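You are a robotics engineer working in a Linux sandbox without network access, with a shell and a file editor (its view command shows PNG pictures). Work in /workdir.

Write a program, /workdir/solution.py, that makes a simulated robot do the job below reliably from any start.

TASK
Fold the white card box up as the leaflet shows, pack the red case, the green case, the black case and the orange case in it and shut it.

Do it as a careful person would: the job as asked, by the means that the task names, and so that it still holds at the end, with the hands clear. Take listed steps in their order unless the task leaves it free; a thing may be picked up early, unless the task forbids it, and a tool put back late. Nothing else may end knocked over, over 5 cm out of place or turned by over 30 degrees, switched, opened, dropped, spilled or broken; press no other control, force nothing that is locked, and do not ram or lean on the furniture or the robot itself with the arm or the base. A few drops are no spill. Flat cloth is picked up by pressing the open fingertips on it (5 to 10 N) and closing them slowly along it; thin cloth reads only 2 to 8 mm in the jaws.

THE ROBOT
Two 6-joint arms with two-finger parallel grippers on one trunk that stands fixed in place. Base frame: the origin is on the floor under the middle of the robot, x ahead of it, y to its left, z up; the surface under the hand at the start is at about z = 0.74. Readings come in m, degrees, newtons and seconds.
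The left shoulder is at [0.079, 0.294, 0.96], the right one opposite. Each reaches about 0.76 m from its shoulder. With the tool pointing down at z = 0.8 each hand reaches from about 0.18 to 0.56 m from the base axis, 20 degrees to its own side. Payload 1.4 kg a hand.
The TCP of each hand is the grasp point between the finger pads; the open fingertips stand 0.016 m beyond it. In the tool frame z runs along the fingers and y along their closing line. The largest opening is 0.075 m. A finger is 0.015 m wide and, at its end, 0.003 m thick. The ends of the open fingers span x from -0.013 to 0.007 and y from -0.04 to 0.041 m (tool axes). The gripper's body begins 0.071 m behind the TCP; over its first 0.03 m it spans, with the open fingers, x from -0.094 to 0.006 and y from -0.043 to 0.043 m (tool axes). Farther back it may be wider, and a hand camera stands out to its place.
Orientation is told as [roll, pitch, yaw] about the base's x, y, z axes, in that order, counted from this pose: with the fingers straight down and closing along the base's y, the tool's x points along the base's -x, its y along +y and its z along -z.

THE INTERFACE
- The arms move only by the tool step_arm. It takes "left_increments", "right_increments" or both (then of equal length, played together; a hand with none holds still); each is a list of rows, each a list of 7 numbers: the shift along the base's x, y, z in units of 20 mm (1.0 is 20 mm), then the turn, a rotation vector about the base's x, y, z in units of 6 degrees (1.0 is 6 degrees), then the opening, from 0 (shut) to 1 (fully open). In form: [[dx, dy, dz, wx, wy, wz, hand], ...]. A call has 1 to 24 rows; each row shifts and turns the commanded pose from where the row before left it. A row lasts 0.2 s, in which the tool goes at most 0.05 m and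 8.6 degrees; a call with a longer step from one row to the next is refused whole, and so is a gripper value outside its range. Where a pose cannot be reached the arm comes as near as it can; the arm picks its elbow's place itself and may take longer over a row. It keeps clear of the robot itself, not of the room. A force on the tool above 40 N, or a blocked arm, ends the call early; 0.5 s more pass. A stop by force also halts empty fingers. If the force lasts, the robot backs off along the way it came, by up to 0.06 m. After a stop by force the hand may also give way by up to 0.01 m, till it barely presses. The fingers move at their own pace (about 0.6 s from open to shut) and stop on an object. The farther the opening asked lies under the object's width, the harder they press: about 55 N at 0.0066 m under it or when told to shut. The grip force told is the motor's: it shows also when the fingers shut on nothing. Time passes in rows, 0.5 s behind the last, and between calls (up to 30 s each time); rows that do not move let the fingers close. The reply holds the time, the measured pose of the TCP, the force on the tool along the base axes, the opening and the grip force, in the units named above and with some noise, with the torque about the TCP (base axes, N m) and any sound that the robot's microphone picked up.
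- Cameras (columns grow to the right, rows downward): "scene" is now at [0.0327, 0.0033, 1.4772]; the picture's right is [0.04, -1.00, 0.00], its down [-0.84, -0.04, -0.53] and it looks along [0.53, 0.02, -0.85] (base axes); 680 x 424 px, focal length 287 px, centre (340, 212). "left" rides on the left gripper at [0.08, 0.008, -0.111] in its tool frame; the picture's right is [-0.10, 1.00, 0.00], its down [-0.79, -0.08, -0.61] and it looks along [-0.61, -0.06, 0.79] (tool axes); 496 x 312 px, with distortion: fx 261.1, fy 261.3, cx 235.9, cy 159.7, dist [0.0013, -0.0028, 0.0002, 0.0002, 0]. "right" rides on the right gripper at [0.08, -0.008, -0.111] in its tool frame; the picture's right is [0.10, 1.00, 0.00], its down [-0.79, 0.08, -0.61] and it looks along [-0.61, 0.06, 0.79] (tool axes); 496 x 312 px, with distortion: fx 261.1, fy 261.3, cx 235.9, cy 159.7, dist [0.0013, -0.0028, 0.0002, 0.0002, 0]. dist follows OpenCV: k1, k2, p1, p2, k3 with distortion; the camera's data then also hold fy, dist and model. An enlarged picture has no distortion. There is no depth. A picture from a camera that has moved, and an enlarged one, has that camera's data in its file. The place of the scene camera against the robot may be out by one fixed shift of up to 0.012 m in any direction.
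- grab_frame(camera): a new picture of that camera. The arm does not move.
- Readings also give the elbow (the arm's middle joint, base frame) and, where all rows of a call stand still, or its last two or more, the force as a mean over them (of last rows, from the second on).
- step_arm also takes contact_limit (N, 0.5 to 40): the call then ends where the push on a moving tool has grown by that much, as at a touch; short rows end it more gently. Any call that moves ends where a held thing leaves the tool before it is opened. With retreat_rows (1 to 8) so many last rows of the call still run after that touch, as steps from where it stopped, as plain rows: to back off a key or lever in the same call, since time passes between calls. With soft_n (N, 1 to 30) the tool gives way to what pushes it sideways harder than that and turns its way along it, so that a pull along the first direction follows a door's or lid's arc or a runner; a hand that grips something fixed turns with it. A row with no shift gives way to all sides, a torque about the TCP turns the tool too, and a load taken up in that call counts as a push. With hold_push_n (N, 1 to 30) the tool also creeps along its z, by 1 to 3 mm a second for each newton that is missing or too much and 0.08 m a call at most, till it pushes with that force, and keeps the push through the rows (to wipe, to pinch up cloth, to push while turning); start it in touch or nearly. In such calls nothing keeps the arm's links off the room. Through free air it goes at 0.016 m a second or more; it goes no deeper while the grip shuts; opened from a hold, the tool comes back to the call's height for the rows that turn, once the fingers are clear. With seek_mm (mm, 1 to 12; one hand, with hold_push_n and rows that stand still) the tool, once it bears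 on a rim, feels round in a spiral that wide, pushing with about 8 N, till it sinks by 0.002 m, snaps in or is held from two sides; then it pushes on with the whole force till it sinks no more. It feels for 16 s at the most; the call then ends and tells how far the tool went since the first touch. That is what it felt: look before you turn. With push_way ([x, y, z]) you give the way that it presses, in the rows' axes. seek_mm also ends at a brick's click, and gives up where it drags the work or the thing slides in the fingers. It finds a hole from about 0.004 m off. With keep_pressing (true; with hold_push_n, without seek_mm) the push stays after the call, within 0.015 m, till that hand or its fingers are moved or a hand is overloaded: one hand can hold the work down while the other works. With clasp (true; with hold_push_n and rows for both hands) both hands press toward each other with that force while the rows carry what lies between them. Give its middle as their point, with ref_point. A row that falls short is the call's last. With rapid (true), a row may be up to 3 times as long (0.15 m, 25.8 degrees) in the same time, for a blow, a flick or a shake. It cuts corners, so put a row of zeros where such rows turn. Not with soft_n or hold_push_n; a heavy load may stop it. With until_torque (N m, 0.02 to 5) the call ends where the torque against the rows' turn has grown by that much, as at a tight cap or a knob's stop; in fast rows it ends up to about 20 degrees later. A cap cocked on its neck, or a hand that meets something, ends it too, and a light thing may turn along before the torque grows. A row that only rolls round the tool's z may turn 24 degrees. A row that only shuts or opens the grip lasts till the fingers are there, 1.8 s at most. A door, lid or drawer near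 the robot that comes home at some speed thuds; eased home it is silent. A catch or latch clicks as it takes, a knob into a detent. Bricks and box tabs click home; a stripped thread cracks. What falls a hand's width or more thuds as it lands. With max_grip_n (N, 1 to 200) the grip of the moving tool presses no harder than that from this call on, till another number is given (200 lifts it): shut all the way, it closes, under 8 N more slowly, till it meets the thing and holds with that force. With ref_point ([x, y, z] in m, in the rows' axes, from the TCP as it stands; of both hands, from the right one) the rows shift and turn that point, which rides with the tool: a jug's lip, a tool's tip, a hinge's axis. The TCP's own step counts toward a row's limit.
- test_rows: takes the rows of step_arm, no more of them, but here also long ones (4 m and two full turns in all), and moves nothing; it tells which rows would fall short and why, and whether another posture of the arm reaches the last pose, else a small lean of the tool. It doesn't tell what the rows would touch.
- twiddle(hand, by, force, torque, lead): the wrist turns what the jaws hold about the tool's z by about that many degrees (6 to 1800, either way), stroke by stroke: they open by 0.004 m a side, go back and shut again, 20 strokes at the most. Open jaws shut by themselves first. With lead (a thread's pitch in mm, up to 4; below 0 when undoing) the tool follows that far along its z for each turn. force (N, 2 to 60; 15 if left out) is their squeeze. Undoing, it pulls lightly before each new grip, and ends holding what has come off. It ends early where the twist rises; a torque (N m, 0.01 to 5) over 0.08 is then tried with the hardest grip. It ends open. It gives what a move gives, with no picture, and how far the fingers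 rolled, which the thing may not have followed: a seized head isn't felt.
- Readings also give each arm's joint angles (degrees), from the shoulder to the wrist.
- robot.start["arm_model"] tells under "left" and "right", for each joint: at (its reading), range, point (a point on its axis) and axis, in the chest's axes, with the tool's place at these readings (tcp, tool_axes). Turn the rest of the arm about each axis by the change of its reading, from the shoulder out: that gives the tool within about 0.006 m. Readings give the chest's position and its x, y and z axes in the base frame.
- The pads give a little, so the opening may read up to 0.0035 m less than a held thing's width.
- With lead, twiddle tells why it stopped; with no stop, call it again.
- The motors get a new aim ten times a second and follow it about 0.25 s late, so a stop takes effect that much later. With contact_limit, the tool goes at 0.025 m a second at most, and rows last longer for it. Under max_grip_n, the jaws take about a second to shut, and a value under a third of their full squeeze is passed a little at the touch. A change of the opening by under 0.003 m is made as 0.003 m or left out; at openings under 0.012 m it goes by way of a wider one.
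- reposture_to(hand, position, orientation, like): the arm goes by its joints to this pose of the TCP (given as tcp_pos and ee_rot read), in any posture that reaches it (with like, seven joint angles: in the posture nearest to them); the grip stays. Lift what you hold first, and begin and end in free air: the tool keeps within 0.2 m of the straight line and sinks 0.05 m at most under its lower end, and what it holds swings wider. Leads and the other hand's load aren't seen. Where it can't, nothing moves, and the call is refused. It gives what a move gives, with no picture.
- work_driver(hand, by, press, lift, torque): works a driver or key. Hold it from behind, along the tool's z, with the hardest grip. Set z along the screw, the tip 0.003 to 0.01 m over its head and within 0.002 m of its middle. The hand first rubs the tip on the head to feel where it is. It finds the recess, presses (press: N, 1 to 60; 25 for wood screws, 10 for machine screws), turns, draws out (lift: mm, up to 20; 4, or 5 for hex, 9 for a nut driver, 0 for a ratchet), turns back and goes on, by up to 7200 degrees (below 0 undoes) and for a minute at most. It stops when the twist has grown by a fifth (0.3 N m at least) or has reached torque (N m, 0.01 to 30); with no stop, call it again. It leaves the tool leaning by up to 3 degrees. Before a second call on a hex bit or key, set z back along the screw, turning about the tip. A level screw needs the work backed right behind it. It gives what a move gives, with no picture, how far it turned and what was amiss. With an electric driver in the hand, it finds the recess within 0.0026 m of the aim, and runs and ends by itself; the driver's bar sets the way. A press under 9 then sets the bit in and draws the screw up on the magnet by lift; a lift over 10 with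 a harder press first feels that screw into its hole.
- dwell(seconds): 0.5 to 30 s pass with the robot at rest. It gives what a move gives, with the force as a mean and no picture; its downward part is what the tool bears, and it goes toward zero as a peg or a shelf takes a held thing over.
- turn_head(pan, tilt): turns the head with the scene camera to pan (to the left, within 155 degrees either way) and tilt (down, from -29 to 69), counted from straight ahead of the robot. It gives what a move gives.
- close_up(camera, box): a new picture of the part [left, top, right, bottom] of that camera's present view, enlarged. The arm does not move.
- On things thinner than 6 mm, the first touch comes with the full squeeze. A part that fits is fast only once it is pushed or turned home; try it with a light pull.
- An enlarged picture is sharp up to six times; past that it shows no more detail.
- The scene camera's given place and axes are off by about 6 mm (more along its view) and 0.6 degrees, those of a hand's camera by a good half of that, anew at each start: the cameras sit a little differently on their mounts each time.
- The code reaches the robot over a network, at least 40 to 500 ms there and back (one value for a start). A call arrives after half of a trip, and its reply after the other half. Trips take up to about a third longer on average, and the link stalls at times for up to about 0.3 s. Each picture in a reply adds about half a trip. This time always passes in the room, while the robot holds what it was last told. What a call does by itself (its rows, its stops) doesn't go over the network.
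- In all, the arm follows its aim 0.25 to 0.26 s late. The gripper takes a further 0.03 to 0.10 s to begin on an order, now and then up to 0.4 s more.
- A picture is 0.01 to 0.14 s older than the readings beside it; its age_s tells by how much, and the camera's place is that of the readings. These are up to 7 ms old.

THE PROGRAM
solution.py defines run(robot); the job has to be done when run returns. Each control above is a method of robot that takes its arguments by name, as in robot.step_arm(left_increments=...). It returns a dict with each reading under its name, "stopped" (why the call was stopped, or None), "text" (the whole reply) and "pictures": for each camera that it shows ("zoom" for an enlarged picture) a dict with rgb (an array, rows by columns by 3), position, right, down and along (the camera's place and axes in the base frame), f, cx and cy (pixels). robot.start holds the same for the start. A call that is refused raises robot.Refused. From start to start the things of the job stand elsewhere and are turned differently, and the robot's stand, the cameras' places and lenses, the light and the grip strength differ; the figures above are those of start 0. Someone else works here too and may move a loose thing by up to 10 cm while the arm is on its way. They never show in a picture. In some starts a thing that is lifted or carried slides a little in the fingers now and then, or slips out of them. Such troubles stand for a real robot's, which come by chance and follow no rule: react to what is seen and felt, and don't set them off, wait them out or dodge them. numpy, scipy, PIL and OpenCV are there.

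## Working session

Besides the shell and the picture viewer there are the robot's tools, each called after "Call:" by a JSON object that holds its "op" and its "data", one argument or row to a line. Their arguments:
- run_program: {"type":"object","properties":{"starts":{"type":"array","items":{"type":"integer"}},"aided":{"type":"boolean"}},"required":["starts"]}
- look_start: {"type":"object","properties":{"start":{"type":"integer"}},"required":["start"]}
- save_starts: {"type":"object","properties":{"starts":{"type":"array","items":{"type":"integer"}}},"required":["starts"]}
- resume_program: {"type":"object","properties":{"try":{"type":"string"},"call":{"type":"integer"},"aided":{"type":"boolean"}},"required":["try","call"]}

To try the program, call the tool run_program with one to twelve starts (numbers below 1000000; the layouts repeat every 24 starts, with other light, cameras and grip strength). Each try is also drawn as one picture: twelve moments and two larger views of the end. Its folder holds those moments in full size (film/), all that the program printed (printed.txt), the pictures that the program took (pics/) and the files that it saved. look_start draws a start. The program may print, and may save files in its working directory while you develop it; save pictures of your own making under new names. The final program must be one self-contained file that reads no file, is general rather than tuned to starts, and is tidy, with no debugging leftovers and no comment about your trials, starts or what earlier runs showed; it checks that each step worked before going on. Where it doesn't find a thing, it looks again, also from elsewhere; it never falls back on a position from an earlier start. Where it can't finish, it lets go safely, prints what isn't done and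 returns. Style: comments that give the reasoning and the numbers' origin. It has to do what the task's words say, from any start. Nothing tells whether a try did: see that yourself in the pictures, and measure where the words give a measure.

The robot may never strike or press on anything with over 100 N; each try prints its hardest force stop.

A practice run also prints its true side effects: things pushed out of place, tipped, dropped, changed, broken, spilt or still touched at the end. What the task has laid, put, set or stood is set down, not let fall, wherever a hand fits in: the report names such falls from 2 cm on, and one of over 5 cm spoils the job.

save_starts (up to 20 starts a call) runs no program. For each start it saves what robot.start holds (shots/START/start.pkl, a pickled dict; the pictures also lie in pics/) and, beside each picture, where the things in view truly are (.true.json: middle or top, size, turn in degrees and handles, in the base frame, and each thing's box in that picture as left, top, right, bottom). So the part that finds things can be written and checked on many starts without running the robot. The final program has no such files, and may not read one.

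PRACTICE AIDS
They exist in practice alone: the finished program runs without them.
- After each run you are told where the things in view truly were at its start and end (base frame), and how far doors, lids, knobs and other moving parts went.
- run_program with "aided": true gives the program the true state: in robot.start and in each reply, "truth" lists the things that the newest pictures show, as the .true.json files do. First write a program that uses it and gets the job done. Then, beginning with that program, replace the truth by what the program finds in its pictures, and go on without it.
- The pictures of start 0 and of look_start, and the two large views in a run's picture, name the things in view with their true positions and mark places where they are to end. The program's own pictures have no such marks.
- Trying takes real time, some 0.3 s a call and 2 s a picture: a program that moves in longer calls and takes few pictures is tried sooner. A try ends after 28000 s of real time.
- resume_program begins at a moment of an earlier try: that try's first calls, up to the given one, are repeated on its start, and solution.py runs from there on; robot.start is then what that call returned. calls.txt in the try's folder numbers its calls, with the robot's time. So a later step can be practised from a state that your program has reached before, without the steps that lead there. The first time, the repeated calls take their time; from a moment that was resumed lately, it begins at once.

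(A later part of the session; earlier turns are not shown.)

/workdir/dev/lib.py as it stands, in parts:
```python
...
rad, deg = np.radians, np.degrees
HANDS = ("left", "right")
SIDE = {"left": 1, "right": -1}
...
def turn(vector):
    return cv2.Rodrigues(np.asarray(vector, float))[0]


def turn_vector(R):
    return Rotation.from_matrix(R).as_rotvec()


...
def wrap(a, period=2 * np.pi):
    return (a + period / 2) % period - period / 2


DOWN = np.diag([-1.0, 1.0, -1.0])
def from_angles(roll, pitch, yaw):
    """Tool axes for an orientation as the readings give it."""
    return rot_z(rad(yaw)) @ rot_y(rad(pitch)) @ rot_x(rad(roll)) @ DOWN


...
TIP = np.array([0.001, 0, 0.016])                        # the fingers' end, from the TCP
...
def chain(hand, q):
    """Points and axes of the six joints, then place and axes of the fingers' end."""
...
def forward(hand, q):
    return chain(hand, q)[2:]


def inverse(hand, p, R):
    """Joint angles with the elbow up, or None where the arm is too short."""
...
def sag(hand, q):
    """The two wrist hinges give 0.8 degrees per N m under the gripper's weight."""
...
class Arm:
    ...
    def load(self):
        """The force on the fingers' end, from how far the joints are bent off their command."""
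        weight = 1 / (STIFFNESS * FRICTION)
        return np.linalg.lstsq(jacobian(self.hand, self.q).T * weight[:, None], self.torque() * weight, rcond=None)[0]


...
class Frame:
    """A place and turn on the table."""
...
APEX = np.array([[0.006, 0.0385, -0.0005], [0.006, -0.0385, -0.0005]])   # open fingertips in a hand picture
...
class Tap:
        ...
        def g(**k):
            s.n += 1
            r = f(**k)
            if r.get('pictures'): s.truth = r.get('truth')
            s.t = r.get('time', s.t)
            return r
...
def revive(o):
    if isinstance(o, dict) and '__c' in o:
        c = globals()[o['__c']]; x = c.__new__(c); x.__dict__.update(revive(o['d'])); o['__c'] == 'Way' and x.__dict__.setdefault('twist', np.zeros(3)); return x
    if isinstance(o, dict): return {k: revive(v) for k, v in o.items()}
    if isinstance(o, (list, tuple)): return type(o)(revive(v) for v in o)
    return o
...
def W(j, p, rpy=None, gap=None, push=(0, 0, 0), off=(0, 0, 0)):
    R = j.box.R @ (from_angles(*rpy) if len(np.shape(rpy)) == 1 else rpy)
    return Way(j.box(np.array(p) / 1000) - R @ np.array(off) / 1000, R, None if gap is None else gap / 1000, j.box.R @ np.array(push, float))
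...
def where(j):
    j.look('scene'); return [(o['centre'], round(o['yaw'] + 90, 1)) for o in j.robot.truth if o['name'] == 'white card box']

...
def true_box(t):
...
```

```bash
cd /workdir; cat runs/084_start0/log.txt; for s in 1 2 3 4 5 6 7 9 10; do echo == $s; tail -5 runs/084_start$s/log.txt | head -4 | cut -c1-150; done
```

```text
blank 0.8318480253219604 (0.4749, 0.0636, 168.0 deg)
scene 257
left 0 137 [0.39 0.1  0.85] [ 0.86 -2.18  0.32]
left 1 160 [0.34 0.06 0.87] [-0.43 -0.64 -0.81]
left 2 65 [0.3  0.06 0.89] [-0.11  1.43 -0.31]
left 3 189 [0.36 0.27 0.91] [-0.8   0.26 -0.75]
left 4 157 [0.44 0.14 0.86] [-0.59 -1.02  0.13]
left 5 53 [0.36 0.12 0.88] [-1.61  0.36  0.11]
left 6 93 [0.39 0.11 0.84] [0.79 0.17 0.04]
right 0 154 [0.39 0.03 0.85] [-1.66 -0.21  0.85]
right 1 152 [ 0.26 -0.03  0.87] [-0.19 -1.24 -1.39]
right 2 172 [0.3  0.08 0.88] [-0.88  0.33 -0.34]
right 3 214 [ 0.36 -0.13  0.91] [-0.13 -1.16 -1.4 ]
right 4 146 [0.45 0.   0.86] [-1.7   0.09  1.46]
right 5 131 [0.36 0.02 0.88] [-0.5   1.59 -2.04]
right 6 127 [ 0.34 -0.04  0.84] [ 0.48 -0.23  1.52]
cal rms [ 4.92 28.22  1.39  3.88  0.29  0.34] [array([-0.26,  0.82, -0.37, -0.32]), array([-35.75,   3.32,  39.22,  -0.19])]
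   [-3.65  0.92 -0.21  5.97  0.42 -0.09] [-0.15  0.35  0.63] [-0.28 -0.38  0.07]
   [ 2.79  0.05  0.03 -1.87  0.36 -0.85] [-4.65  2.65  8.3 ] [ 0.12 -0.4   2.02]
box (0.4621, 0.0844, 171.8 deg) scene [-8.06 -9.04  3.4 ] [0.3  0.16 3.37]

== 1
cal rms [38.04  1.68 16.53  2.07  4.53  3.83] [array([-0.52, -0.13, -0.18, -0.38]), array([-0.6 , -0.32,  1.26, -0.05])]
   [-1.54 -0.55  1.1   2.36 -1.59  2.48] [ 0.34 -0.33  2.72] [-0.18 -0.13 -0.35]
   [ 1.64 -0.1   0.14  0.04  2.33 -1.81] [0.54 1.93 4.34] [ 0.05 -0.11  0.07]
box (0.4211, 0.0431, 11.7 deg) scene [ 3.83 -9.26  5.19] [-0.28 -0.09  0.52]
== 2
cal rms [0.62 0.9  1.48 0.22 0.19 0.18] [array([ 0.13, -0.58,  0.31,  0.18]), array([ 0.35,  0.17, -1.12, -1.45])]
   [-0.8   0.43  0.34  2.36 -0.8   0.31] [1.89 0.24 3.81] [-0.17 -0.09 -0.06]
   [-0.34 -0.34  0.89  1.27 -1.64 -2.78] [ 0.91 -0.01  5.65] [ 0.23  0.23 -0.06]
box (0.4739, -0.0724, 129.1 deg) scene [-11.16  -6.05  -1.61] [ 0.32 -0.38 -0.04]
== 3
cal rms [0.99 1.2  0.61 0.22 0.18 0.2 ] [array([-0.85, -0.24,  0.73, -0.1 ]), array([-0.38,  0.14, -0.48, -1.13])]
   [ 0.97  0.43 -0.43  1.79  2.19 -0.01] [-1.36 -0.69  0.13] [-0.38 -0.44 -0.14]
   [ 0.56  0.14  0.02  2.04  1.64 -4.2 ] [1.83 0.22 0.4 ] [ 0.25 -0.38 -0.19]
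box (0.4503, -0.0144, -20.1 deg) scene [-6.68 -3.61  2.  ] [-0.55  0.11 -0.18]
== 4
cal rms [2.21 1.42 1.23 0.23 0.19 0.15] [array([ 0.97, -0.42, -0.65,  0.42]), array([-1.07, -0.48,  1.63, -0.19])]
   [-1.9   0.18  0.78  3.15 -1.67 -1.7 ] [-3.33 -2.14  6.41] [-0.17 -0.11  0.04]
   [ 0.96 -0.28  0.48  0.73  0.43  3.04] [ 1.49 -2.26  0.18] [-0.07 -0.09  0.34]
box (0.4300, -0.0706, 28.1 deg) scene [-5.3  -0.03  8.49] [-0.19  0.13  0.88]
== 5
cal rms [0.67 0.91 0.45 0.14 0.13 0.2 ] [array([-0.81, -0.41,  0.44, -0.36]), array([-0.43, -0.81,  0.38, -0.01])]
   [-0.22 -0.   -0.19 -0.87  0.22  1.73] [1.37 2.97 0.72] [ 0.42 -0.29 -0.37]
   [-0.21 -0.25  0.32 -1.46  0.47  1.36] [ 4.76 -2.27  1.74] [ 0.35  0.24 -0.13]
box (0.4096, 0.0067, -10.5 deg) scene [10.91 -8.76  9.45] [0.16 0.59 0.44]
== 6
cal rms [0.66 1.12 0.59 0.2  0.15 0.21] [array([-1.31, -0.4 ,  1.07, -0.18]), array([-0.3 , -0.06, -0.1 , -0.65])]
   [ 1.13  0.29 -0.42  0.01  0.59  0.83] [-1.38 -2.51  8.52] [ 0.07 -0.12 -0.23]
   [-1.04  0.25  0.23  2.15  0.32 -2.58] [ 1.56  0.66 -1.46] [ 0.37 -0.26 -0.13]
box (0.3803, 0.0030, -26.8 deg) scene [-1.81 -5.17  9.13] [ 0.27 -0.03 -1.44]
== 7
cal rms [0.84 0.9  0.63 0.15 0.13 0.17] [array([ 0.55, -0.47,  0.14, -0.13]), array([-1.46, -2.28, 28.87,  2.4 ])]
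   [-0.61 -0.49  0.98  1.74  1.16  4.55] [ 2.27 -4.3   4.75] [ 0.11 -0.04  0.16]
   [ 1.76  0.06 -0.18  0.19  2.37 -2.31] [ 2.34 -1.71  2.95] [ 0.34 -0.05 -0.66]
box (0.4487, -0.0153, 32.7 deg) scene [-1.71 -6.18 -1.11] [-0.07  0.03  1.03]
== 9
cal rms [0.99 0.73 0.82 0.12 0.1  0.17] [array([-0.55, -0.2 ,  0.34, -0.54]), array([-0.59, -0.36,  1.07,  0.47])]
   [ 1.01  0.03 -0.07  0.77  2.46  3.62] [-2.02  0.88  1.16] [ 0.13 -0.19 -0.17]
   [-1.15  0.26  0.03  2.25 -0.97  2.55] [-0.51 -0.11  4.08] [-0.14 -0.11  0.1 ]
box (0.5047, 0.0441, 22.8 deg) scene [-9.99 -3.37 13.  ] [ 0.29 -0.1  -0.35]
== 10
cal rms [0.58 0.67 0.58 0.1  0.09 0.15] [array([-1.12, -0.14,  0.88, -0.77]), array([-0.43, -0.52,  0.68,  0.6 ])]
   [ 0.69 -0.07 -0.01  0.15  1.8   2.87] [ 2.09 -5.01 -0.97] [-0.11 -0.21  0.04]
   [-0.92  0.03  0.14  1.19 -0.47  1.87] [ 2.94 -0.5   3.56] [-0.35 -0.13 -0.09]
box (0.4750, 0.1051, -0.2 deg) scene [ 1.07  8.21 14.76] [-0.13 -0.03 -0.51]
```

```bash
cd /workdir; cat > dev/t_cal3.py <<'EOF'
import sys; sys.path.insert(0,'/workdir/dev')
from lib import *
data=[]
for s in (0,1,2,3,4,5,6,7,9,10):
    n,d=pickle.load(open(f'/workdir/runs/084_start{s}/ck_cal.pkl','rb')); d=revive(d)
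    t=pickle.load(open(f'/workdir/runs/084_start{s}/full.pkl','rb'))['truth']
    data.append((s,d['raw'],true_box(t)[0]))
def solve(raw, tb, prior, fixbox=False, extra=None):
    shots,tips,mounts,frame=raw
    good=[]
    for sh in shots:
        h,q,way,place,axes,spread=sh
        p,R=forward(h,q+sag(h,q))
        if np.linalg.norm(p+R@mounts[h][0]-frame(place))<.04: good.append(sh)
    shots=good; W=[]
    for h,q,_,place,_,spread in shots:
        points,axes,_,_=chain(h,q)
        play=np.c_[np.cross(axes,frame(place)-points),axes].T*rad([0.15,0.08,0.08,0.1,0.1,0.1])
        W.append(np.linalg.cholesky(np.linalg.inv(spread+play@play.T+np.diag([3e-4]*3+[1e-3]*3)**2)).T)
    def misses(x,raw=False):
        box=tb if fixbox else Frame(*x[24:27]); out=[]; plain=[]
        parts=dict(zip(HANDS,x[:24].reshape(2,12)))
        eye={h:(mounts[h][0]+parts[h][6:9],turn(parts[h][9:])@mounts[h][1]) for h in HANDS}
        for (h,q,way,place,axes,_),w in zip(shots,W):
            p,R=forward(h,q+parts[h][:6]+sag(h,q))
            miss=np.r_[p+R@eye[h][0]-box(place),turn_vector(R@eye[h][1]@(box.R@axes).T)]
            out.append(w@miss); plain.append(np.r_[miss[:3]*1000,deg(miss[3:])])
        for h,seen in tips.items():
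            d=(APEX-eye[h][0])@eye[h][1]; e=(d[:,:2]/d[:,2:]-seen).ravel()/.002
            d=(APEX-mounts[h][0])@mounts[h][1]
            if abs(np.diff(d[:,:2]/d[:,2:]-seen,axis=0)).max()<.03: out.append(e)
        if raw: return np.array(plain)
        return np.r_[np.concatenate(out),x[:24]/np.r_[prior,prior]]
    f=least_squares(misses,np.r_[np.zeros(24),frame.x,frame.y,frame.yaw],loss='soft_l1',f_scale=2,x_scale=.01)
    return f.x,misses(f.x,True),f.cost,len(shots)
if __name__=='__main__':
  P0=np.r_[np.full(6,.03),np.full(3,.004),np.full(3,.007)]
  P1=np.r_[rad([.4,.4,.4,2,2,2]),.0025,.0025,.004,np.full(3,.005)]
  for name,P,fix in (('fixed',P0,True),('tight',P1,False)):
    print(name); X=[]
    for s,raw,tb in data:
        x,pl,c,n=solve(raw,tb,P,fix); X+=list(x[:24].reshape(2,12))
        print(s,n,round(c), np.array([(x[24]-tb.x)*1000,(x[25]-tb.y)*1000,deg(wrap(x[26]-tb.yaw))]) if not fix else '', pl.std(0))
    X=np.array(X)*np.r_[np.full(6,57.3),np.full(3,1000),np.full(3,57.3)]; print(X.mean(0)); print(X.std(0))
EOF
python3 dev/t_cal3.py
```

```text
fixed
0 12 170  [1.29 3.38 3.25 0.39 0.29 0.18]
1 12 169  [2.08 2.52 1.77 0.37 0.35 0.16]
2 14 156  [1.16 1.85 2.16 0.26 0.21 0.18]
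3 14 152  [1.69 2.3  2.05 0.22 0.13 0.19]
4 13 146  [2.07 2.38 2.63 0.34 0.16 0.16]
5 14 79  [1.03 1.04 0.98 0.2  0.2  0.19]
6 14 98  [0.9  1.78 1.38 0.2  0.15 0.21]
7 14 113  [0.88 1.84 1.64 0.19 0.15 0.16]
9 12 78  [1.28 1.27 1.09 0.2  0.13 0.17]
10 12 42  [0.87 0.79 0.8  0.13 0.08 0.14]
[-0.41  0.95 -1.47  1.83  0.54  0.13 -0.25 -0.31  3.8   0.14 -0.06 -0.04]
[0.84 1.19 1.86 2.48 1.32 2.56 2.46 1.94 2.83 0.28 0.21 0.18]
tight
0 12 78 [-11.08  20.58   3.36] [1.68 1.06 0.93 0.23 0.13 0.16]
1 12 37 [-8.41  1.19  1.56] [0.66 0.52 0.58 0.11 0.11 0.13]
2 14 72 [-8.96  1.71  0.25] [0.63 0.94 1.48 0.22 0.19 0.18]
3 14 67 [-10.7   -0.96  -0.1 ] [0.95 1.22 0.63 0.23 0.18 0.19]
4 13 64 [-9.48  5.68  1.  ] [2.17 1.46 1.27 0.24 0.19 0.15]
5 14 42 [4.6  0.02 0.53] [0.67 0.92 0.44 0.14 0.13 0.2 ]
6 14 49 [-4.93 -5.11 -0.68] [0.7  1.06 0.6  0.2  0.15 0.21]
7 14 50 [-7.03  1.93  0.6 ] [0.7  0.98 0.74 0.15 0.13 0.17]
9 12 36 [-6.19 -2.25 -0.64] [1.01 0.71 0.83 0.12 0.1  0.17]
10 12 29 [-2.95 -1.77 -0.17] [0.58 0.66 0.6  0.1  0.09 0.15]
[-0.03  0.05  0.2   1.18  0.48  0.55  0.67 -0.67  2.79  0.04 -0.14 -0.02]
[1.34 0.26 0.26 1.73 1.33 2.44 1.97 1.88 2.65 0.23 0.15 0.13]
```

```bash
cd /workdir; cat > dev/t_cal4.py <<'EOF'
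import sys; sys.path.insert(0,'/workdir/dev')
from lib import *
np.set_printoptions(precision=4)
for s in range(16):
    st=pickle.load(open(f'/workdir/shots/{s}/start.pkl','rb'))
    out=[]
    for h in HANDS:
        q=rad(np.delete(st[h+'_joint angles'],2)); p,R=forward(h,q); Rt=from_angles(*st[h+'_ee_rot'])
        out.append(((np.array(st[h+'_tcp_pos'])+Rt@TIP-p)*1000).round(1))
    print(s, st['chest position'], np.array(st['chest axes'])[0], *out)
print([k for k in st]); print(st['arm_model']['left'] if 'arm_model' in st else None)
EOF
python3 dev/t_cal4.py | cut -c1-1200
```

```text
0 [-0.0, 0.0, 0.9601] [ 1.     -0.0002  0.    ] [0.  0.  0.1] [-0.  -0.2  0.1]
1 [0.0, -0.0, 0.9602] [ 1.     -0.0002  0.    ] [ 0.1  0.3 -0. ] [-0.1 -0.3  0. ]
2 [-0.0002, 0.0, 0.96] [ 1.     -0.0002  0.    ] [ 0.   0.2 -0.2] [-0.2 -0.4 -0.1]
3 [-0.0001, -0.0, 0.9601] [ 1.     -0.0002  0.    ] [-0.2  0.2  0. ] [ 0.2 -0.   0. ]
4 [-0.0001, -0.0002, 0.9599] [1. 0. 0.] [ 0.3  0.2 -0. ] [0.2 0.  0.1]
5 [0.0, 0.0, 0.96] [ 1.     -0.0002  0.    ] [ 0.2 -0.1  0. ] [-0.2  0.2  0.1]
6 [0.0001, -0.0002, 0.9602] [ 1.     -0.0002  0.    ] [-0.2 -0.   0.2] [-0.2 -0.4  0.2]
7 [-0.0, -0.0001, 0.96] [ 1.     -0.0002  0.    ] [-0.   0.3 -0. ] [-0.1  0.1  0.2]
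8 [-0.0002, 0.0, 0.9601] [ 1.     -0.0002  0.    ] [ 0.3 -0.1  0.3] [-0.1  0.1  0.2]
9 [-0.0001, -0.0, 0.96] [ 1.     -0.0002  0.    ] [-0.2  0.1  0.1] [ 0.2 -0.1  0.1]
10 [0.0001, 0.0, 0.96] [ 1.     -0.0002  0.    ] [ 0.2 -0.3 -0.1] [ 0.   0.3 -0.2]
11 [-0.0001, 0.0001, 0.96] [ 1.     -0.0002  0.    ] [ 0.1 -0.1  0.5] [-0.6 -0.1  0. ]
12 [0.0, -0.0, 0.96] [ 1.     -0.0002  0.    ] [ 0.5 -0.3  0.2] [-0.  -0.4  0.1]
13 [-0.0, -0.0, 0.96] [1. 0. 0.] [0.1 0.  0.1] [-0.2  0.3  0.1]
14 [0.0001, -0.0, 0.9599] [1. 0. 0.] [-0.4  0.  -0.1] [ 0.1 -0.1  0.3]
15 [-0.0001, 0.0001, 0.96] [ 1.     -0.0002  0.    ] [-0.2 -0.2 -0.2] [ 0.2 -0.1  0.6]
['stopped', 'text', 'time', 'left_tcp_pos', 'left_ee_rot', 'left_wrist_force', 'left_torque', 'left_opening', 'left_grip_force', 'left_joint angles', 'left_elbow', 'right_tcp_pos', 'right_ee_rot', 'right_wrist_force', 'right_torque', 'right_opening', 'right_grip_force', 'right_joint angles', 'right_elbow', 'chest position', 'chest axes', 'head pan, tilt', 'pictures', 'arm_model']
{'at': [1.74, 4.03, 0.0, 106.93, 68.89, 89.48, 1.86], 'range': [[-148.0, 173.0], [-88.0, 118.0], [0.0, 0.0], [2.0, 175.0], [-88.0, 88.0], [2.0, 178.0], [-118.0, 118.0]], 'point': [[0.06, 0.3, -0.0409], [0.08, 0.2994, 0.0], [0.08, 0.2994, 0.0], [0.0985, 0.2988, 0.2633], [0.3487, 0.2912, 0.2317], [0.3883, 0.29, 0.1578], [0.3489, 0.2909, 0.1224]], 'axis': [[0.0, 0.0, -1.0], [0.0303, 0.9995, 0.0], [0.0, 0.0, 0.0], [0.0303, 0.9995, 0.0], [0.0303, 0.9995, 0.0], [0.9995, -0.0303, 0.0026], [-0.0024, 0.0091, 1.0]], 'slides': [False, False, False, False, False, False, False], 'tcp': [0.3052, 0.2896, -0.0087], 'tool_axes': [[-1.0, -0.0022, -0.0023], [-0.0022, 1.0, -0.0091], [0.0024, -0.0091, -1.0]]}
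```

```bash
cd /workdir; cat > dev/t_cal5.py <<'EOF'
import sys; sys.path.insert(0,'/workdir/dev')
from t_cal3 import *
np.set_printoptions(precision=1)
def solve2(shots,tips,mount,h,tb,frame,use):
    good=[]
    for sh in shots:
        if sh[0]!=h: continue
        _,q,way,place,axes,spread=sh
        p,R=forward(h,q+sag(h,q))
        if np.linalg.norm(p+R@mount[0]-frame(place))<.035: good.append(sh)
    W=[]
    for _,q,_,place,_,spread in good:
        points,axes,_,_=chain(h,q)
        play=np.c_[np.cross(axes,frame(place)-points),axes].T*rad([0.15,0.08,0.08,0.1,0.1,0.1])
        W.append(np.linalg.cholesky(np.linalg.inv(spread+play@play.T+np.diag([3e-4]*3+[1e-3]*3)**2)).T)
    prior=np.r_[rad([.5,.5,.5,2,2,2]),.0025,.0025,.004,np.full(3,.005),np.full(3,.015),np.full(3,.03),np.full(3,.01),np.full(6,.003)]*np.where(use,1,1e-4)
    def misses(x,raw=False):
        out=[];plain=[]
        eye=(mount[0]+x[6:9],turn(x[9:12])@mount[1])
        for (_,q,way,place,axes,_),w in zip(good,W):
            p,R=forward(h,q+x[:6]+sag(h,q)+way*x[21:27])
            p=p+R@x[18:21]
            sh=np.array([.06,.3*SIDE[h],.96]); T=turn(x[15:18]); p=sh+T@(p-sh)+x[12:15]; R=T@R
            miss=np.r_[p+R@eye[0]-tb(place),turn_vector(R@eye[1]@(tb.R@axes).T)]
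            out.append(w@miss); plain.append(np.r_[miss[:3]*1000,deg(miss[3:])])
        if h in tips:
            seen=tips[h]; d=(APEX-eye[0])@eye[1]; e=(d[:,:2]/d[:,2:]-seen).ravel()/.002
            d=(APEX-mount[0])@mount[1]
            if abs(np.diff(d[:,:2]/d[:,2:]-seen,axis=0)).max()<.03: out.append(e)
        if raw: return np.array(plain)
        return np.r_[np.concatenate(out),x/prior]
    f=least_squares(misses,np.zeros(27),loss='soft_l1',f_scale=2,x_scale=prior)
    return f.x,f.cost,len(good)
S=np.r_[np.full(6,57.3),np.full(3,1000),np.full(3,57.3),np.full(3,1000),np.full(3,57.3),np.full(3,1000),np.full(6,57.3)]
def U(*ranges):
    u=np.zeros(27,bool); u[:12]=True
    for a,b in ranges: u[a:b]=True
    return u
for name,use in (('none',U()),('base t',U((12,15))),('base t+r',U((12,18))),('tool t',U((18,21))),('backlash',U((21,27))),('base t+backlash',U((12,15),(21,27)))):
    X=[];C=[]
    for s,(shots,tips,mounts,frame),tb in data:
        for h in HANDS:
            x,c,n=solve2(shots,tips,mounts[h],h,tb,frame,use); X.append(x*S); C.append(c)
    X=np.array(X); print(name,round(sum(C)),np.round(C).astype(int)); print('  mean',X.mean(0)[use]); print('  std ',X.std(0)[use])
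    if name=='base t': print(np.c_[X[::2,12:15],X[1::2,12:15]])
EOF
time python3 dev/t_cal5.py
```

```text
none 1349 [157  53 135  46  92  78  76  96 120  43  30  57  19  86  85  37  28  63  22  24]
  mean [-0.4  0.9 -1.4  1.8  0.5  0.1 -0.4 -0.3  3.9  0.1 -0.  -0. ]
  std  [0.8 1.1 1.7 2.4 1.3 2.6 2.6 1.9 2.9 0.3 0.2 0.1]
base t 419 [33 19  8 16 34 34 22 22 35 18 16 26 18 23 22 19 16 11 17  9]
  mean [-0.  -0.   0.2  1.3  0.5  0.6  0.7 -0.7  2.7  0.  -0.1 -0.   6.5  1.7 -0.6]
  std  [0.5 0.3 0.2 1.9 1.3 2.5 2.  1.8 2.6 0.2 0.2 0.1 8.4 3.3 2.7]
[[ 27.5   5.7  -1.7 -10.1   1.7  -2.4]
 [ 16.2   9.9  -0.6  -0.7   6.8   1.9]
 [ 11.3   0.1  -4.    8.3  -0.4  -3.4]
 [  8.1  -3.7   1.1  10.3   4.4  -2.4]
 [ 18.    1.6  -7.5   5.5   0.2   2.7]
 [ -2.    3.3   2.2  -7.2   2.8   0.5]
 [  0.8  -0.1   0.9   8.5   2.7   0.4]
 [ 11.    0.9  -4.9   3.3   3.5  -1.1]
 [  3.1  -0.9   1.8  10.9  -4.5   2. ]
 [  2.    0.6   2.3   4.9  -0.    0.3]]
base t+r 286 [26 18  8 10 18 12 13 15 25 16 14 16 12 13 18 10 14  6 13  7]
  mean [ 0.   0.2  0.2  1.3  0.   0.6  0.5 -0.7  2.6  0.  -0.  -0.   7.   1.8 -1.3 -0.  -0.6 -0.2]
  std  [0.  0.3 0.3 2.  1.5 2.5 2.  1.8 2.6 0.2 0.2 0.1 8.8 3.3 2.9 0.3 0.3 0.4]
tool t 1092 [124  51 110  43  75  57  63  75  86  35  26  51  18  73  64  37  20  48  18  20]
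  mean [-0.4  0.7 -0.8  1.4  0.5  0.2  0.5 -0.3  2.2  0.1 -0.1 -0.  -2.6  0.4  0.4]
  std  [0.8 0.9 1.2 2.2 1.3 2.6 1.8 1.9 1.9 0.2 0.2 0.1 2.6 1.7 2.9]
backlash 1148 [148  48 109  41  77  56  68  77 109  33  28  54  14  74  64  32  21  53  18  22]
  mean [-0.4  0.9 -1.3  1.7  0.5  0.2 -0.2 -0.3  3.7  0.1 -0.  -0.  -0.1  0.   0.2  0.1  0.  -0.1]
  std  [0.9 1.1 1.7 2.4 1.3 2.6 2.5 1.9 2.7 0.3 0.2 0.1 0.1 0.2 0.3 0.2 0.1 0.1]
base t+backlash 347 [30 17  7 13 23 28 18 19 28 13 14 23 14 20 19 16 14  8 15  7]
  mean [ 0.   0.1  0.1  1.3  0.5  0.6  0.6 -0.7  2.8  0.  -0.1 -0.   6.2  1.7 -0.5 -0.1 -0.   0.1  0.   0.   0. ]
  std  [0.4 0.3 0.2 1.9 1.3 2.5 2.  1.8 2.5 0.2 0.2 0.1 8.4 3.2 2.3 0.  0.1 0.  0.1 0.  0. ]
real	1m0.114s
user	0m59.702s
sys	0m0.059s
```

```bash
cd /workdir; cat > dev/t_cal6.py <<'EOF'
import sys; sys.path.insert(0,'/workdir/dev')
from t_cal3 import *
np.set_printoptions(precision=1)
def prep(shots,mount,h,frame):
    good=[];W=[]
    for sh in shots:
        if sh[0]!=h: continue
        _,q,way,place,axes,spread=sh
        p,R=forward(h,q+sag(h,q))
        if np.linalg.norm(p+R@mount[0]-frame(place))<.035:
            good.append(sh); points,axes,_,_=chain(h,q)
            play=np.c_[np.cross(axes,frame(place)-points),axes].T*rad([0.15,0.08,0.08,0.1,0.1,0.1])
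            W.append(np.linalg.cholesky(np.linalg.inv(spread+play@play.T+np.diag([3e-4]*3+[1e-3]*3)**2)).T)
    return good,W
def solve2(good,W,tips,mount,h,tb,model,pr):
    prior=np.r_[.0025,.0025,.004,np.full(3,.005),pr]
    def misses(x):
        out=[]
        eye=(mount[0]+x[:3],turn(x[3:6])@mount[1])
        for (_,q,way,place,axes,_),w in zip(good,W):
            p,R=model(h,q,x[6:],way)
            out.append(w@np.r_[p+R@eye[0]-tb(place),turn_vector(R@eye[1]@(tb.R@axes).T)])
        if h in tips:
            seen=tips[h]; d=(APEX-eye[0])@eye[1]; e=(d[:,:2]/d[:,2:]-seen).ravel()/.002
            d=(APEX-mount[0])@mount[1]
            if abs(np.diff(d[:,:2]/d[:,2:]-seen,axis=0)).max()<.03: out.append(e)
        return np.r_[np.concatenate(out),x/prior]
    f=least_squares(misses,np.zeros(len(prior)),loss='soft_l1',f_scale=2,x_scale=prior,ftol=1e-4)
    return f.x,f.cost
def m_base(h,q,x,way):
    p,R=forward(h,q+x[:6]+sag(h,q)); return p+x[6:9],R
def m_tip(h,q,x,way):
    p,R0=forward(h,q+x[:6]+sag(h,q)); R=forward(h,q+x[:6]+sag(h,q)+np.r_[0,0,0,x[6:9]])[1]; return p+(R-R0)@TIP,R
def m_tip_nosag(h,q,x,way):
    p,R0=forward(h,q+x[:6]); R=forward(h,q+x[:6]+sag(h,q)+np.r_[0,0,0,x[6:9]])[1]; return p+(R-R0)@TIP,R
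def m_world(h,q,x,way):
    p,R0=forward(h,q+x[:6]+sag(h,q)); R=turn(x[6:9])@R0; return p+(R-R0)@TIP,R
def m_tool(h,q,x,way):
    p,R0=forward(h,q+x[:6]+sag(h,q)); R=R0@turn(x[6:9]); return p+(R-R0)@TIP,R
def m_both(h,q,x,way):
    p,R0=forward(h,q+x[:6]+sag(h,q)); R=forward(h,q+x[:6]+sag(h,q)+np.r_[0,0,0,x[6:9]])[1]; return p+(R-R0)@TIP+x[9:12],R
small=rad([.4]*6)
models={'base':(m_base,np.r_[rad([.4,.4,.4,2.5,2.5,2.5]),[.012,.008,.004]]),'tip':(m_tip,np.r_[small,rad([2.5]*3)]),'tip nosag':(m_tip_nosag,np.r_[small,rad([2.5]*3)]),'world':(m_world,np.r_[small,rad([2.5]*3)]),'tool':(m_tool,np.r_[small,rad([2.5]*3)]),
 'both':(m_both,np.r_[rad([.4,.4,.4,2.5,2.5,2.5]),rad([2.5]*3),[.012,.008,.004]])}
if __name__=='__main__':
  for name,(model,pr) in models.items():
    X=[];C=[]
    for s,(shots,tips,mounts,frame),tb in data:
        for h in HANDS:
            x,c=solve2(*prep(shots,mounts[h],h,frame),tips,mounts[h],h,tb,model,pr); X.append(x); C.append(c)
    X=np.array(X); sc=np.r_[[1000]*3,[57.3]*9,[1000]*3 if name=='base' else [57.3]*3,[1000]*(len(pr)-9)]; X=X*sc
    print(name,round(sum(C)),np.round(C).astype(int)); print('  mean',X.mean(0)); print('  std ',X.std(0))
    if name=='base': print(X[:,6:])
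EOF
time python3 dev/t_cal6.py
```

```text
base 422 [33 20  9 16 35 34 22 22 36 18 16 26 19 23 22 19 16 11 17  9]
  mean [ 0.7 -0.7  2.8  0.  -0.1 -0.  -0.   0.   0.1  1.3  0.5  0.6  6.5  1.7 -0.6]
  std  [2.  1.8 2.6 0.2 0.2 0.1 0.4 0.2 0.2 1.9 1.3 2.5 8.4 3.3 2. ]
[[  0.5   0.3   0.2   6.    0.2   0.4  27.2   5.5  -1.7]
 [ -0.5  -0.2  -0.1  -1.6   0.4   1.6 -10.    1.5  -1.6]
 [  0.3  -0.4   0.6   2.7  -1.6   2.9  16.   10.   -1. ]
 [  0.1   0.1   0.   -0.1   2.3  -1.6  -0.7   6.9   1.4]
 [ -0.5   0.2   0.    2.9  -0.8   0.4  11.3   0.2  -3.2]
 [ -0.5  -0.4   0.3   1.9  -1.7  -2.8   8.2  -0.4  -2.9]
 [  0.3   0.2   0.2   1.4   2.3  -0.5   8.2  -3.7   0.6]
 [  0.3  -0.2   0.1   2.3   1.7  -4.8  10.2   4.5  -2. ]
 [ -0.6  -0.   -0.1   4.2  -1.7  -1.5  17.8   1.7  -5.3]
 [ -0.1  -0.1   0.5   0.5   0.4   3.2   5.4  -0.    1.7]
 [  0.3   0.1   0.1  -1.2   0.2   1.8  -2.1   3.3   1.7]
 [ -0.6  -0.1   0.2  -1.4   0.5   1.4  -7.2   2.6   0.2]
 [  0.2   0.2   0.2  -0.5   0.6   0.9   0.8  -0.    0.4]
 [ -0.4   0.2   0.3   2.2   0.4  -2.7   8.5   2.6  -0.2]
 [  0.1  -0.6   0.2   2.6   1.2   4.5  10.8   0.9  -3.9]
 [  0.8   0.    0.    0.    2.4  -3.1   3.2   3.5  -0.8]
 [  0.5   0.2  -0.1   0.6   2.4   3.9   3.2  -1.    1.4]
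 [ -0.2   0.3   0.1   2.2  -1.    2.8  11.2  -4.4   0.7]
 [  0.5   0.    0.2  -0.2   1.8   2.9   2.    0.6   1.8]
 [ -0.6   0.    0.1   1.2  -0.5   2.    5.   -0.1  -0. ]]
tip 1127 [126  39 110  28  71  76  50  82 112  32  28  55  19  68  82  30  34  42  27  15]
  mean [ 0.  -0.5  3.9  0.1 -0.1 -0.  -0.5 -0.1  0.1  0.3  0.4 -0.1  1.1  0.1  0.2]
  std  [2.3 2.1 2.7 0.2 0.2 0.1 0.6 0.2 0.2 0.8 0.7 0.9 1.3 1.  1.9]
tip nosag 1232 [118  44 113  36  76  82  57  87 111  43  39  67  23  72  89  37  42  43  38  14]
  mean [ 0.2 -0.5  3.   0.1 -0.1 -0.  -0.5 -0.1  0.3  0.1  0.4 -0.1  1.1  0.1  0.2]
  std  [2.4 2.1 2.7 0.2 0.2 0.1 0.6 0.3 0.3 0.9 0.7 0.9 1.3 0.9 2. ]
world 1258 [151  35 104  40  70  84  66 105 107  46  31  35  18  82  88  41  47  51  35  21]
  mean [ 0.1 -0.6  3.9  0.  -0.2 -0.1 -0.6  0.2 -0.3  0.6  0.2  0.5  0.1  0.6 -0.4]
  std  [2.2 1.8 2.9 0.2 0.3 0.3 0.8 0.2 0.4 1.  1.1 2.2 1.1 1.1 1. ]
tool 1657 [209  59 146  57 109  98  96 131 150  47  32  69  20 104 104  46  46  75  31  28]
  mean [-0.7 -0.7  3.8  0.   0.1 -0.  -0.4  0.8 -1.3  1.7  0.5 -0.1  0.1 -0.1 -0.5]
  std  [2.7 2.1 3.1 0.1 0.1 0.1 0.8 1.  1.6 2.3 1.3 0.9 0.3 0.2 1.8]
both 383 [32 18  8 13 31 30 19 20 28 17 15 26 17 22 19 16 16  9 16  8]
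  mean [ 0.7 -0.6  2.6  0.  -0.1 -0.  -0.2 -0.1  0.1  1.3 -0.   0.6  0.   0.5 -0.2  6.7  1.6 -1. ]
  std  [2.  1.8 2.4 0.2 0.2 0.1 0.5 0.2 0.2 2.  1.4 2.2 0.4 0.4 0.7 8.4 3.1 1.6]
real	0m36.107s
user	0m35.985s
sys	0m0.058s
```

```bash
cd /workdir; cat > dev/t_cal7.py <<'EOF'
from t_cal6 import *
for name in ('start','home'):
    X=[];C=[]
    for s,(shots,tips,mounts,frame),tb in data:
        st=pickle.load(open(f'/workdir/shots/{s}/start.pkl','rb'))
        for h in HANDS:
            q0=rad(np.delete(st[h+'_joint angles'],2)) if name=='start' else inverse(h,np.array([.35,.3*SIDE[h],.85]),DOWN)
            def model(h,q,x,way):
                p,R=forward(h,q+x[:6]+sag(h,q)); a,A=forward(h,q0+x[:6]); b,B=forward(h,q0)
                return p+x[6:9]-(a-A@TIP)+(b-B@TIP),R
            x,c=solve2(*prep(shots,mounts[h],h,frame),tips,mounts[h],h,tb,model,np.r_[rad([.5,.5,.5,2.5,2.5,2.5]),[.006,.006,.004]]); X.append(x); C.append(c)
    X=np.array(X)*np.r_[[1000]*3,[57.3]*9,[1000]*3]
    print(name,round(sum(C))); print('  mean',X.mean(0)); print('  std ',X.std(0))
    print(np.c_[X[::2,12:],X[1::2,12:]])
EOF
cd dev; time python3 t_cal7.py
```

```text
start 413
  mean [ 0.7 -0.7  2.7  0.  -0.1 -0.   0.  -0.   0.2  1.3  0.5  0.6  1.4  0.3 -0.2]
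  std  [2.  1.8 2.6 0.2 0.2 0.1 0.5 0.3 0.3 2.  1.3 2.5 2.3 5.2 1.3]
[[ 2.  10.6  1.8 -5.7 -3.7 -1.4]
 [ 1.1  7.   1.5  3.8  1.4 -0.4]
 [-0.3 -5.  -2.5 -1.2 -1.4 -0.4]
 [ 5.4  4.4 -1.   2.9 -7.3 -0.5]
 [ 2.9 11.5 -1.2  1.9  0.1  0.6]
 [ 2.2 -0.5  0.2 -0.5  1.  -0.8]
 [ 2.5 -1.2 -1.9  0.2 -6.  -0.6]
 [ 2.5  6.7 -0.7  3.6 -0.9 -1.5]
 [-0.6 -1.9  2.2  2.8 -5.7  1.2]
 [ 0.1  0.8  1.8  2.8 -3.8  0.3]]
home 405
  mean [ 0.7 -0.7  2.7  0.  -0.1 -0.  -0.  -0.   0.2  1.3  0.5  0.6  0.3  0.1  0.1]
  std  [2.  1.8 2.6 0.2 0.2 0.1 0.4 0.3 0.3 2.  1.3 2.5 1.6 1.3 1.1]
[[ 1.3  3.   2.3 -2.5 -0.6 -1.9]
 [ 2.1  1.5  1.3 -0.7 -0.5  0.8]
 [-1.   0.  -1.8 -0.8 -0.1 -0.7]
 [ 1.   1.6  0.6  0.5 -2.9  0.4]
 [ 1.3  0.8 -1.5  0.2  0.9  0.9]
 [ 2.4  1.2  0.3 -2.3 -0.8 -0.7]
 [ 1.4 -0.2 -1.5 -2.6 -2.2 -0.1]
 [-0.2  0.5 -0.1  3.1 -1.5 -0.9]
 [ 1.   0.7  1.2  1.2 -0.7  1.2]
 [ 1.5  1.3  0.9 -0.9 -0.2  0.4]]
real	0m12.658s
user	0m12.596s
sys	0m0.101s
```

```bash
cd /workdir/dev; cat > t_cal8.py <<'EOF'
from t_cal6 import *
import t_cal6
def run(tag, usetips=True, k45=1, k23=0, ay=.0385, az=-.0005, back=0):
    t_cal6.APEX=np.array([[.006,ay,az],[.006,-ay,az]])
    X=[];C=[]
    for s,(shots,tips,mounts,frame),tb in data:
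        for h in HANDS:
            q0=inverse(h,np.array([.35,.3*SIDE[h],.85]),DOWN)
            def model(h,q,x,way):
                pts,ax,_,R=chain(h,q); g=np.zeros(6)
                for j in (1,2): g[j]=k23*ax[j]@np.cross(1.8*(pts[5]-pts[j])+.8*(pts[3]-pts[j]),[0,0,-9.81])
                p,R=forward(h,q+x[:6]+k45*sag(h,q)+rad(g)+back*way*rad(np.array([.1,0,0,0,.1,.1]))); a,A=forward(h,q0+x[:6]); b,B=forward(h,q0)
                return p+x[6:9]-(a-A@TIP)+(b-B@TIP),R
            x,c=solve2(*prep(shots,mounts[h],h,frame),tips if usetips else {},mounts[h],h,tb,model,np.r_[rad([.4,.4,.4,2.5,2.5,2.5]),[.002,.002,.002]]); X.append(x); C.append(c)
    X=np.array(X)*np.r_[[1000]*3,[57.3]*9,[1000]*3]
    print(tag,round(sum(C)),'mean',X.mean(0),'sd',X.std(0)[:3],flush=True)
run('base'); run('notips',False); run('k45 .5',k45=.5); run('k45 1.5',k45=1.5); run('k23 .05',k23=.05); run('k23 -.05',k23=-.05); run('ay 39.2',ay=.0392); run('back',back=-1)
EOF
time python3 t_cal8.py
```

```text
base 422 mean [ 0.7 -0.7  2.7  0.  -0.1 -0.   0.  -0.   0.1  1.3  0.5  0.6  0.3  0.1  0.1] sd [2.  1.8 2.6]
notips 386 mean [ 0.4 -0.6  2.2  0.  -0.2  0.   0.  -0.   0.1  1.4  0.5  0.6  0.2  0.1 -0.6] sd [2. 2. 3.]
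k45 .5 452 mean [ 0.6 -0.7  2.5  0.  -0.1 -0.  -0.   0.   0.2  1.2  0.5  0.6  0.1  0.1 -0. ] sd [2.  1.8 2.6]
k45 1.5 446 mean [ 0.8 -0.7  2.9  0.  -0.2 -0.   0.  -0.1  0.1  1.4  0.5  0.6  0.5  0.1  0.2] sd [2.  1.8 2.7]
k23 .05 475 mean [ 0.8 -0.7  2.6  0.  -0.1 -0.  -0.  -0.6 -0.   1.2  0.5  0.6  2.8  0.1  3.3] sd [2.  1.8 2.6]
k23 -.05 514 mean [ 0.6 -0.7  2.8  0.  -0.1 -0.   0.   0.5  0.3  1.4  0.5  0.6 -2.2  0.1 -3.2] sd [2.  1.8 2.6]
ay 39.2 452 mean [ 1.2 -0.7  1.9  0.  -0.1 -0.   0.  -0.   0.2  1.3  0.5  0.6  0.8  0.1 -0.6] sd [2.  1.9 2.8]
back 470 mean [ 0.8 -0.7  2.4  0.  -0.1 -0.   0.   0.   0.1  1.3  0.5  0.6  0.3  0.1 -0.1] sd [2.  1.8 2.6]
real	1m2.624s
user	1m2.364s
sys	0m0.055s
```

```bash
cd /workdir; awk '/def lift\(/{f=1} f{print; n++} n>16{exit}' runs/036_start11/solution.py; cat runs/036_start11/printed.txt | head -30 | cut -c1-170; ls runs/084_start6/film | head -20; python3 - <<'EOF'
from PIL import Image
import numpy as np
S=(0,1,2,3,4,5,6,7,9,10)
rows=[np.hstack([np.array(Image.open(f'/workdir/runs/084_start{s}/{c}.png').convert('RGB').crop((220,92,460,332)).resize((100,100))) for s in S]) for c in ('red','green','black','orange')]
a=np.vstack(rows)
b=np.array(Image.open('/workdir/runs/084_start6/film.png').convert('RGB')); print(b.shape)
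f=np.hstack([np.array(Image.open(f'/workdir/runs/084_start{s}/full.png').convert('RGB').resize((500,312))) for s in (6,2)])
import glob
g=sorted(glob.glob('/workdir/runs/084_start6/film/*'))[-1]
g=np.array(Image.open(g).convert('RGB')); g=np.array(Image.fromarray(g).resize((int(g.shape[1]*712/g.shape[0]),712)))
Image.fromarray(np.hstack([np.vstack([a,f]),g])).save('/workdir/pics/m.png')
EOF
```

```text
    def lift(self, crease, start, top=80):
        """Get under the raised edge and stand the panel up."""
        hand, length = crease.hand, crease.length
        depth = min(length * np.sin(rad(start)), 0.3 * length, 0.016)
        self.reach_edge(crease, start, depth)
        ways = [crease.edge(a, depth + d, crease.lift * np.interp(a, [10, 60], [1.8, 0.3]))
                for a, d in zip(np.linspace(start, top, 6), np.maximum(np.linspace(0, 0.012 - depth, 6), 0))]
        self.move({hand: ways[:3]}, step=0.004)
        self.trace(hand)
        self.move({hand: ways[3:]}, step=0.005)
        self.trace(hand)

    def overfold(self, crease, top):
        """Push a standing panel on to top degrees, and ease it back: let go at once, it loses some of its set."""
        self.follow({crease.hand: [crease.over(a) for a in (100, 120, top)]}, 2.2 * crease.lift, step=0.005)
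        self.peek(crease.name)
        self.move({crease.hand: [crease.over(top - 8, 0.6), crease.over(100, 0.3), crease.over(60, 0)]}, step=0.003)
    r [-111.    1.   43.] miss [ 2.  1. -1.] push [ 3.3 -0.   0.4] load [-2.9  0.3 -0.2] 45.4
    r [-62.   2.  79.] miss [-4.  2.  1.] push [ 2.1 -0.  -0.3] load [-2.8  0.1  1. ] 45.4
    r [-84.   2.  43.] miss [-13.   2.  -2.] push [0. 0. 0.] load [-1.8 -0.2  0.4] 2.5
         1 fw=61 wt=9 iw=14 ls=70 lfe=77 lbe=80 rs=68 rfe=77 rbe=79
    r [-105.    2.   12.] miss [2. 2. 5.] push [ 0.  0. -2.] load [0.7 0.3 4.3] 2.5
         2 fw=8 wt=78 iw=22 ls=70 lfe=74 lbe=80 rs=68 rfe=77 rbe=79
         3 fw=25 wt=40 iw=13 ls=70 lfe=74 lbe=80 rs=68 rfe=77 rbe=79
> d 534 (0.3597, 0.0286, 90.2 deg) 0 ls=70 lfe=74 rs=68 rfe=77 rbe=79 fw=25 wt=40 iw=13 lbe=80 flap=6 lw=5
CK kinked 263 533.6
    r [-120.    3.   60.] miss [ 1.  3. -1.] push [ 0.5 -0.   0. ] load [-0.4  0.4  0.4] 43.9
         4 fw=20 wt=40 iw=12 ls=70 lfe=74 lbe=80 rs=68 rfe=77 rbe=79
    r [-93.  -2.  64.] miss [ 8. -2. -2.] push [ 1.3 -0.  -0.3] load [ 0.   0.1 -0.3] 43.9
         5 fw=20 wt=40 iw=12 ls=70 lfe=74 lbe=80 rs=68 rfe=77 rbe=79
    r [-68.  -2.  62.] miss [11. -2. -3.] push [ 1.7 -0.  -1.3] load [-0.2  0.1  0.9] 43.9
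         6 fw=20 wt=40 iw=12 ls=70 lfe=74 lbe=80 rs=68 rfe=77 rbe=79
    r [-54.  -0.  50.] miss [ 8. -0. -7.] push [ 1.3 -0.  -2.8] load [ 0.1  0.3 -0.1] 43.9
         7 fw=20 wt=40 iw=12 ls=70 lfe=74 lbe=80 rs=68 rfe=77 rbe=79
    r [-50.   1.  33.] miss [  2.   1. -14.] push [ 0.5 -0.  -5. ] load [ 0.6  0.3 -0.7] 43.9
         8 fw=20 wt=40 iw=12 ls=70 lfe=74 lbe=80 rs=68 rfe=77 rbe=79
    r [-54.   2.  20.] miss [ -3.   2. -16.] push [ 0.  0. -6.] load [0.4 0.4 0.3] 41.0
         9 fw=20 wt=40 iw=12 ls=70 lfe=74 lbe=80 rs=68 rfe=77 rbe=79
    r [-54.   2.  10.] miss [ -3.   2. -16.] push [ 0.  0. -6.] load [0.4 0.3 0.1] 33.8
         10 fw=20 wt=40 iw=12 ls=70 lfe=74 lbe=80 rs=68 rfe=77 rbe=79
    r [-53.   2.   8.] miss [ -3.   2. -13.] push [ 0.  0. -5.] load [0.3 0.3 0.4] 25.9
         11 fw=20 wt=40 iw=12 ls=70 lfe=74 lbe=80 rs=68 rfe=77 rbe=79
    r [-56.   1.   6.] miss [ -2.   1. -12.] push [ 0.  0. -3.] load [ 0.1  0.2 -0.7] 19.4
         12 fw=20 wt=40 iw=12 ls=70 lfe=74 lbe=80 rs=68 rfe=77 rbe=79
    r [-58.   1.   8.] miss [-1.  1. -9.] push [ 0.  0. -2.] load [ 0.1  0.2 -0.2] 14.4
         13 fw=20 wt=40 iw=12 ls=70 lfe=74 lbe=80 rs=68 rfe=77 rbe=79
    r [-60.   1.   9.] miss [-2.  1. -8.] push [ 0.  0. -2.] load [ 0.1  0.1 -0.1] 4.7
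00_0s.png
01_4s.png
02_11s.png
03_17s.png
04_24s.png
05_33s.png
06_33s.png
07_38s.png
08_44s.png
09_49s.png
10_55s.png
11_58s.png
(1000, 1280, 3)
```

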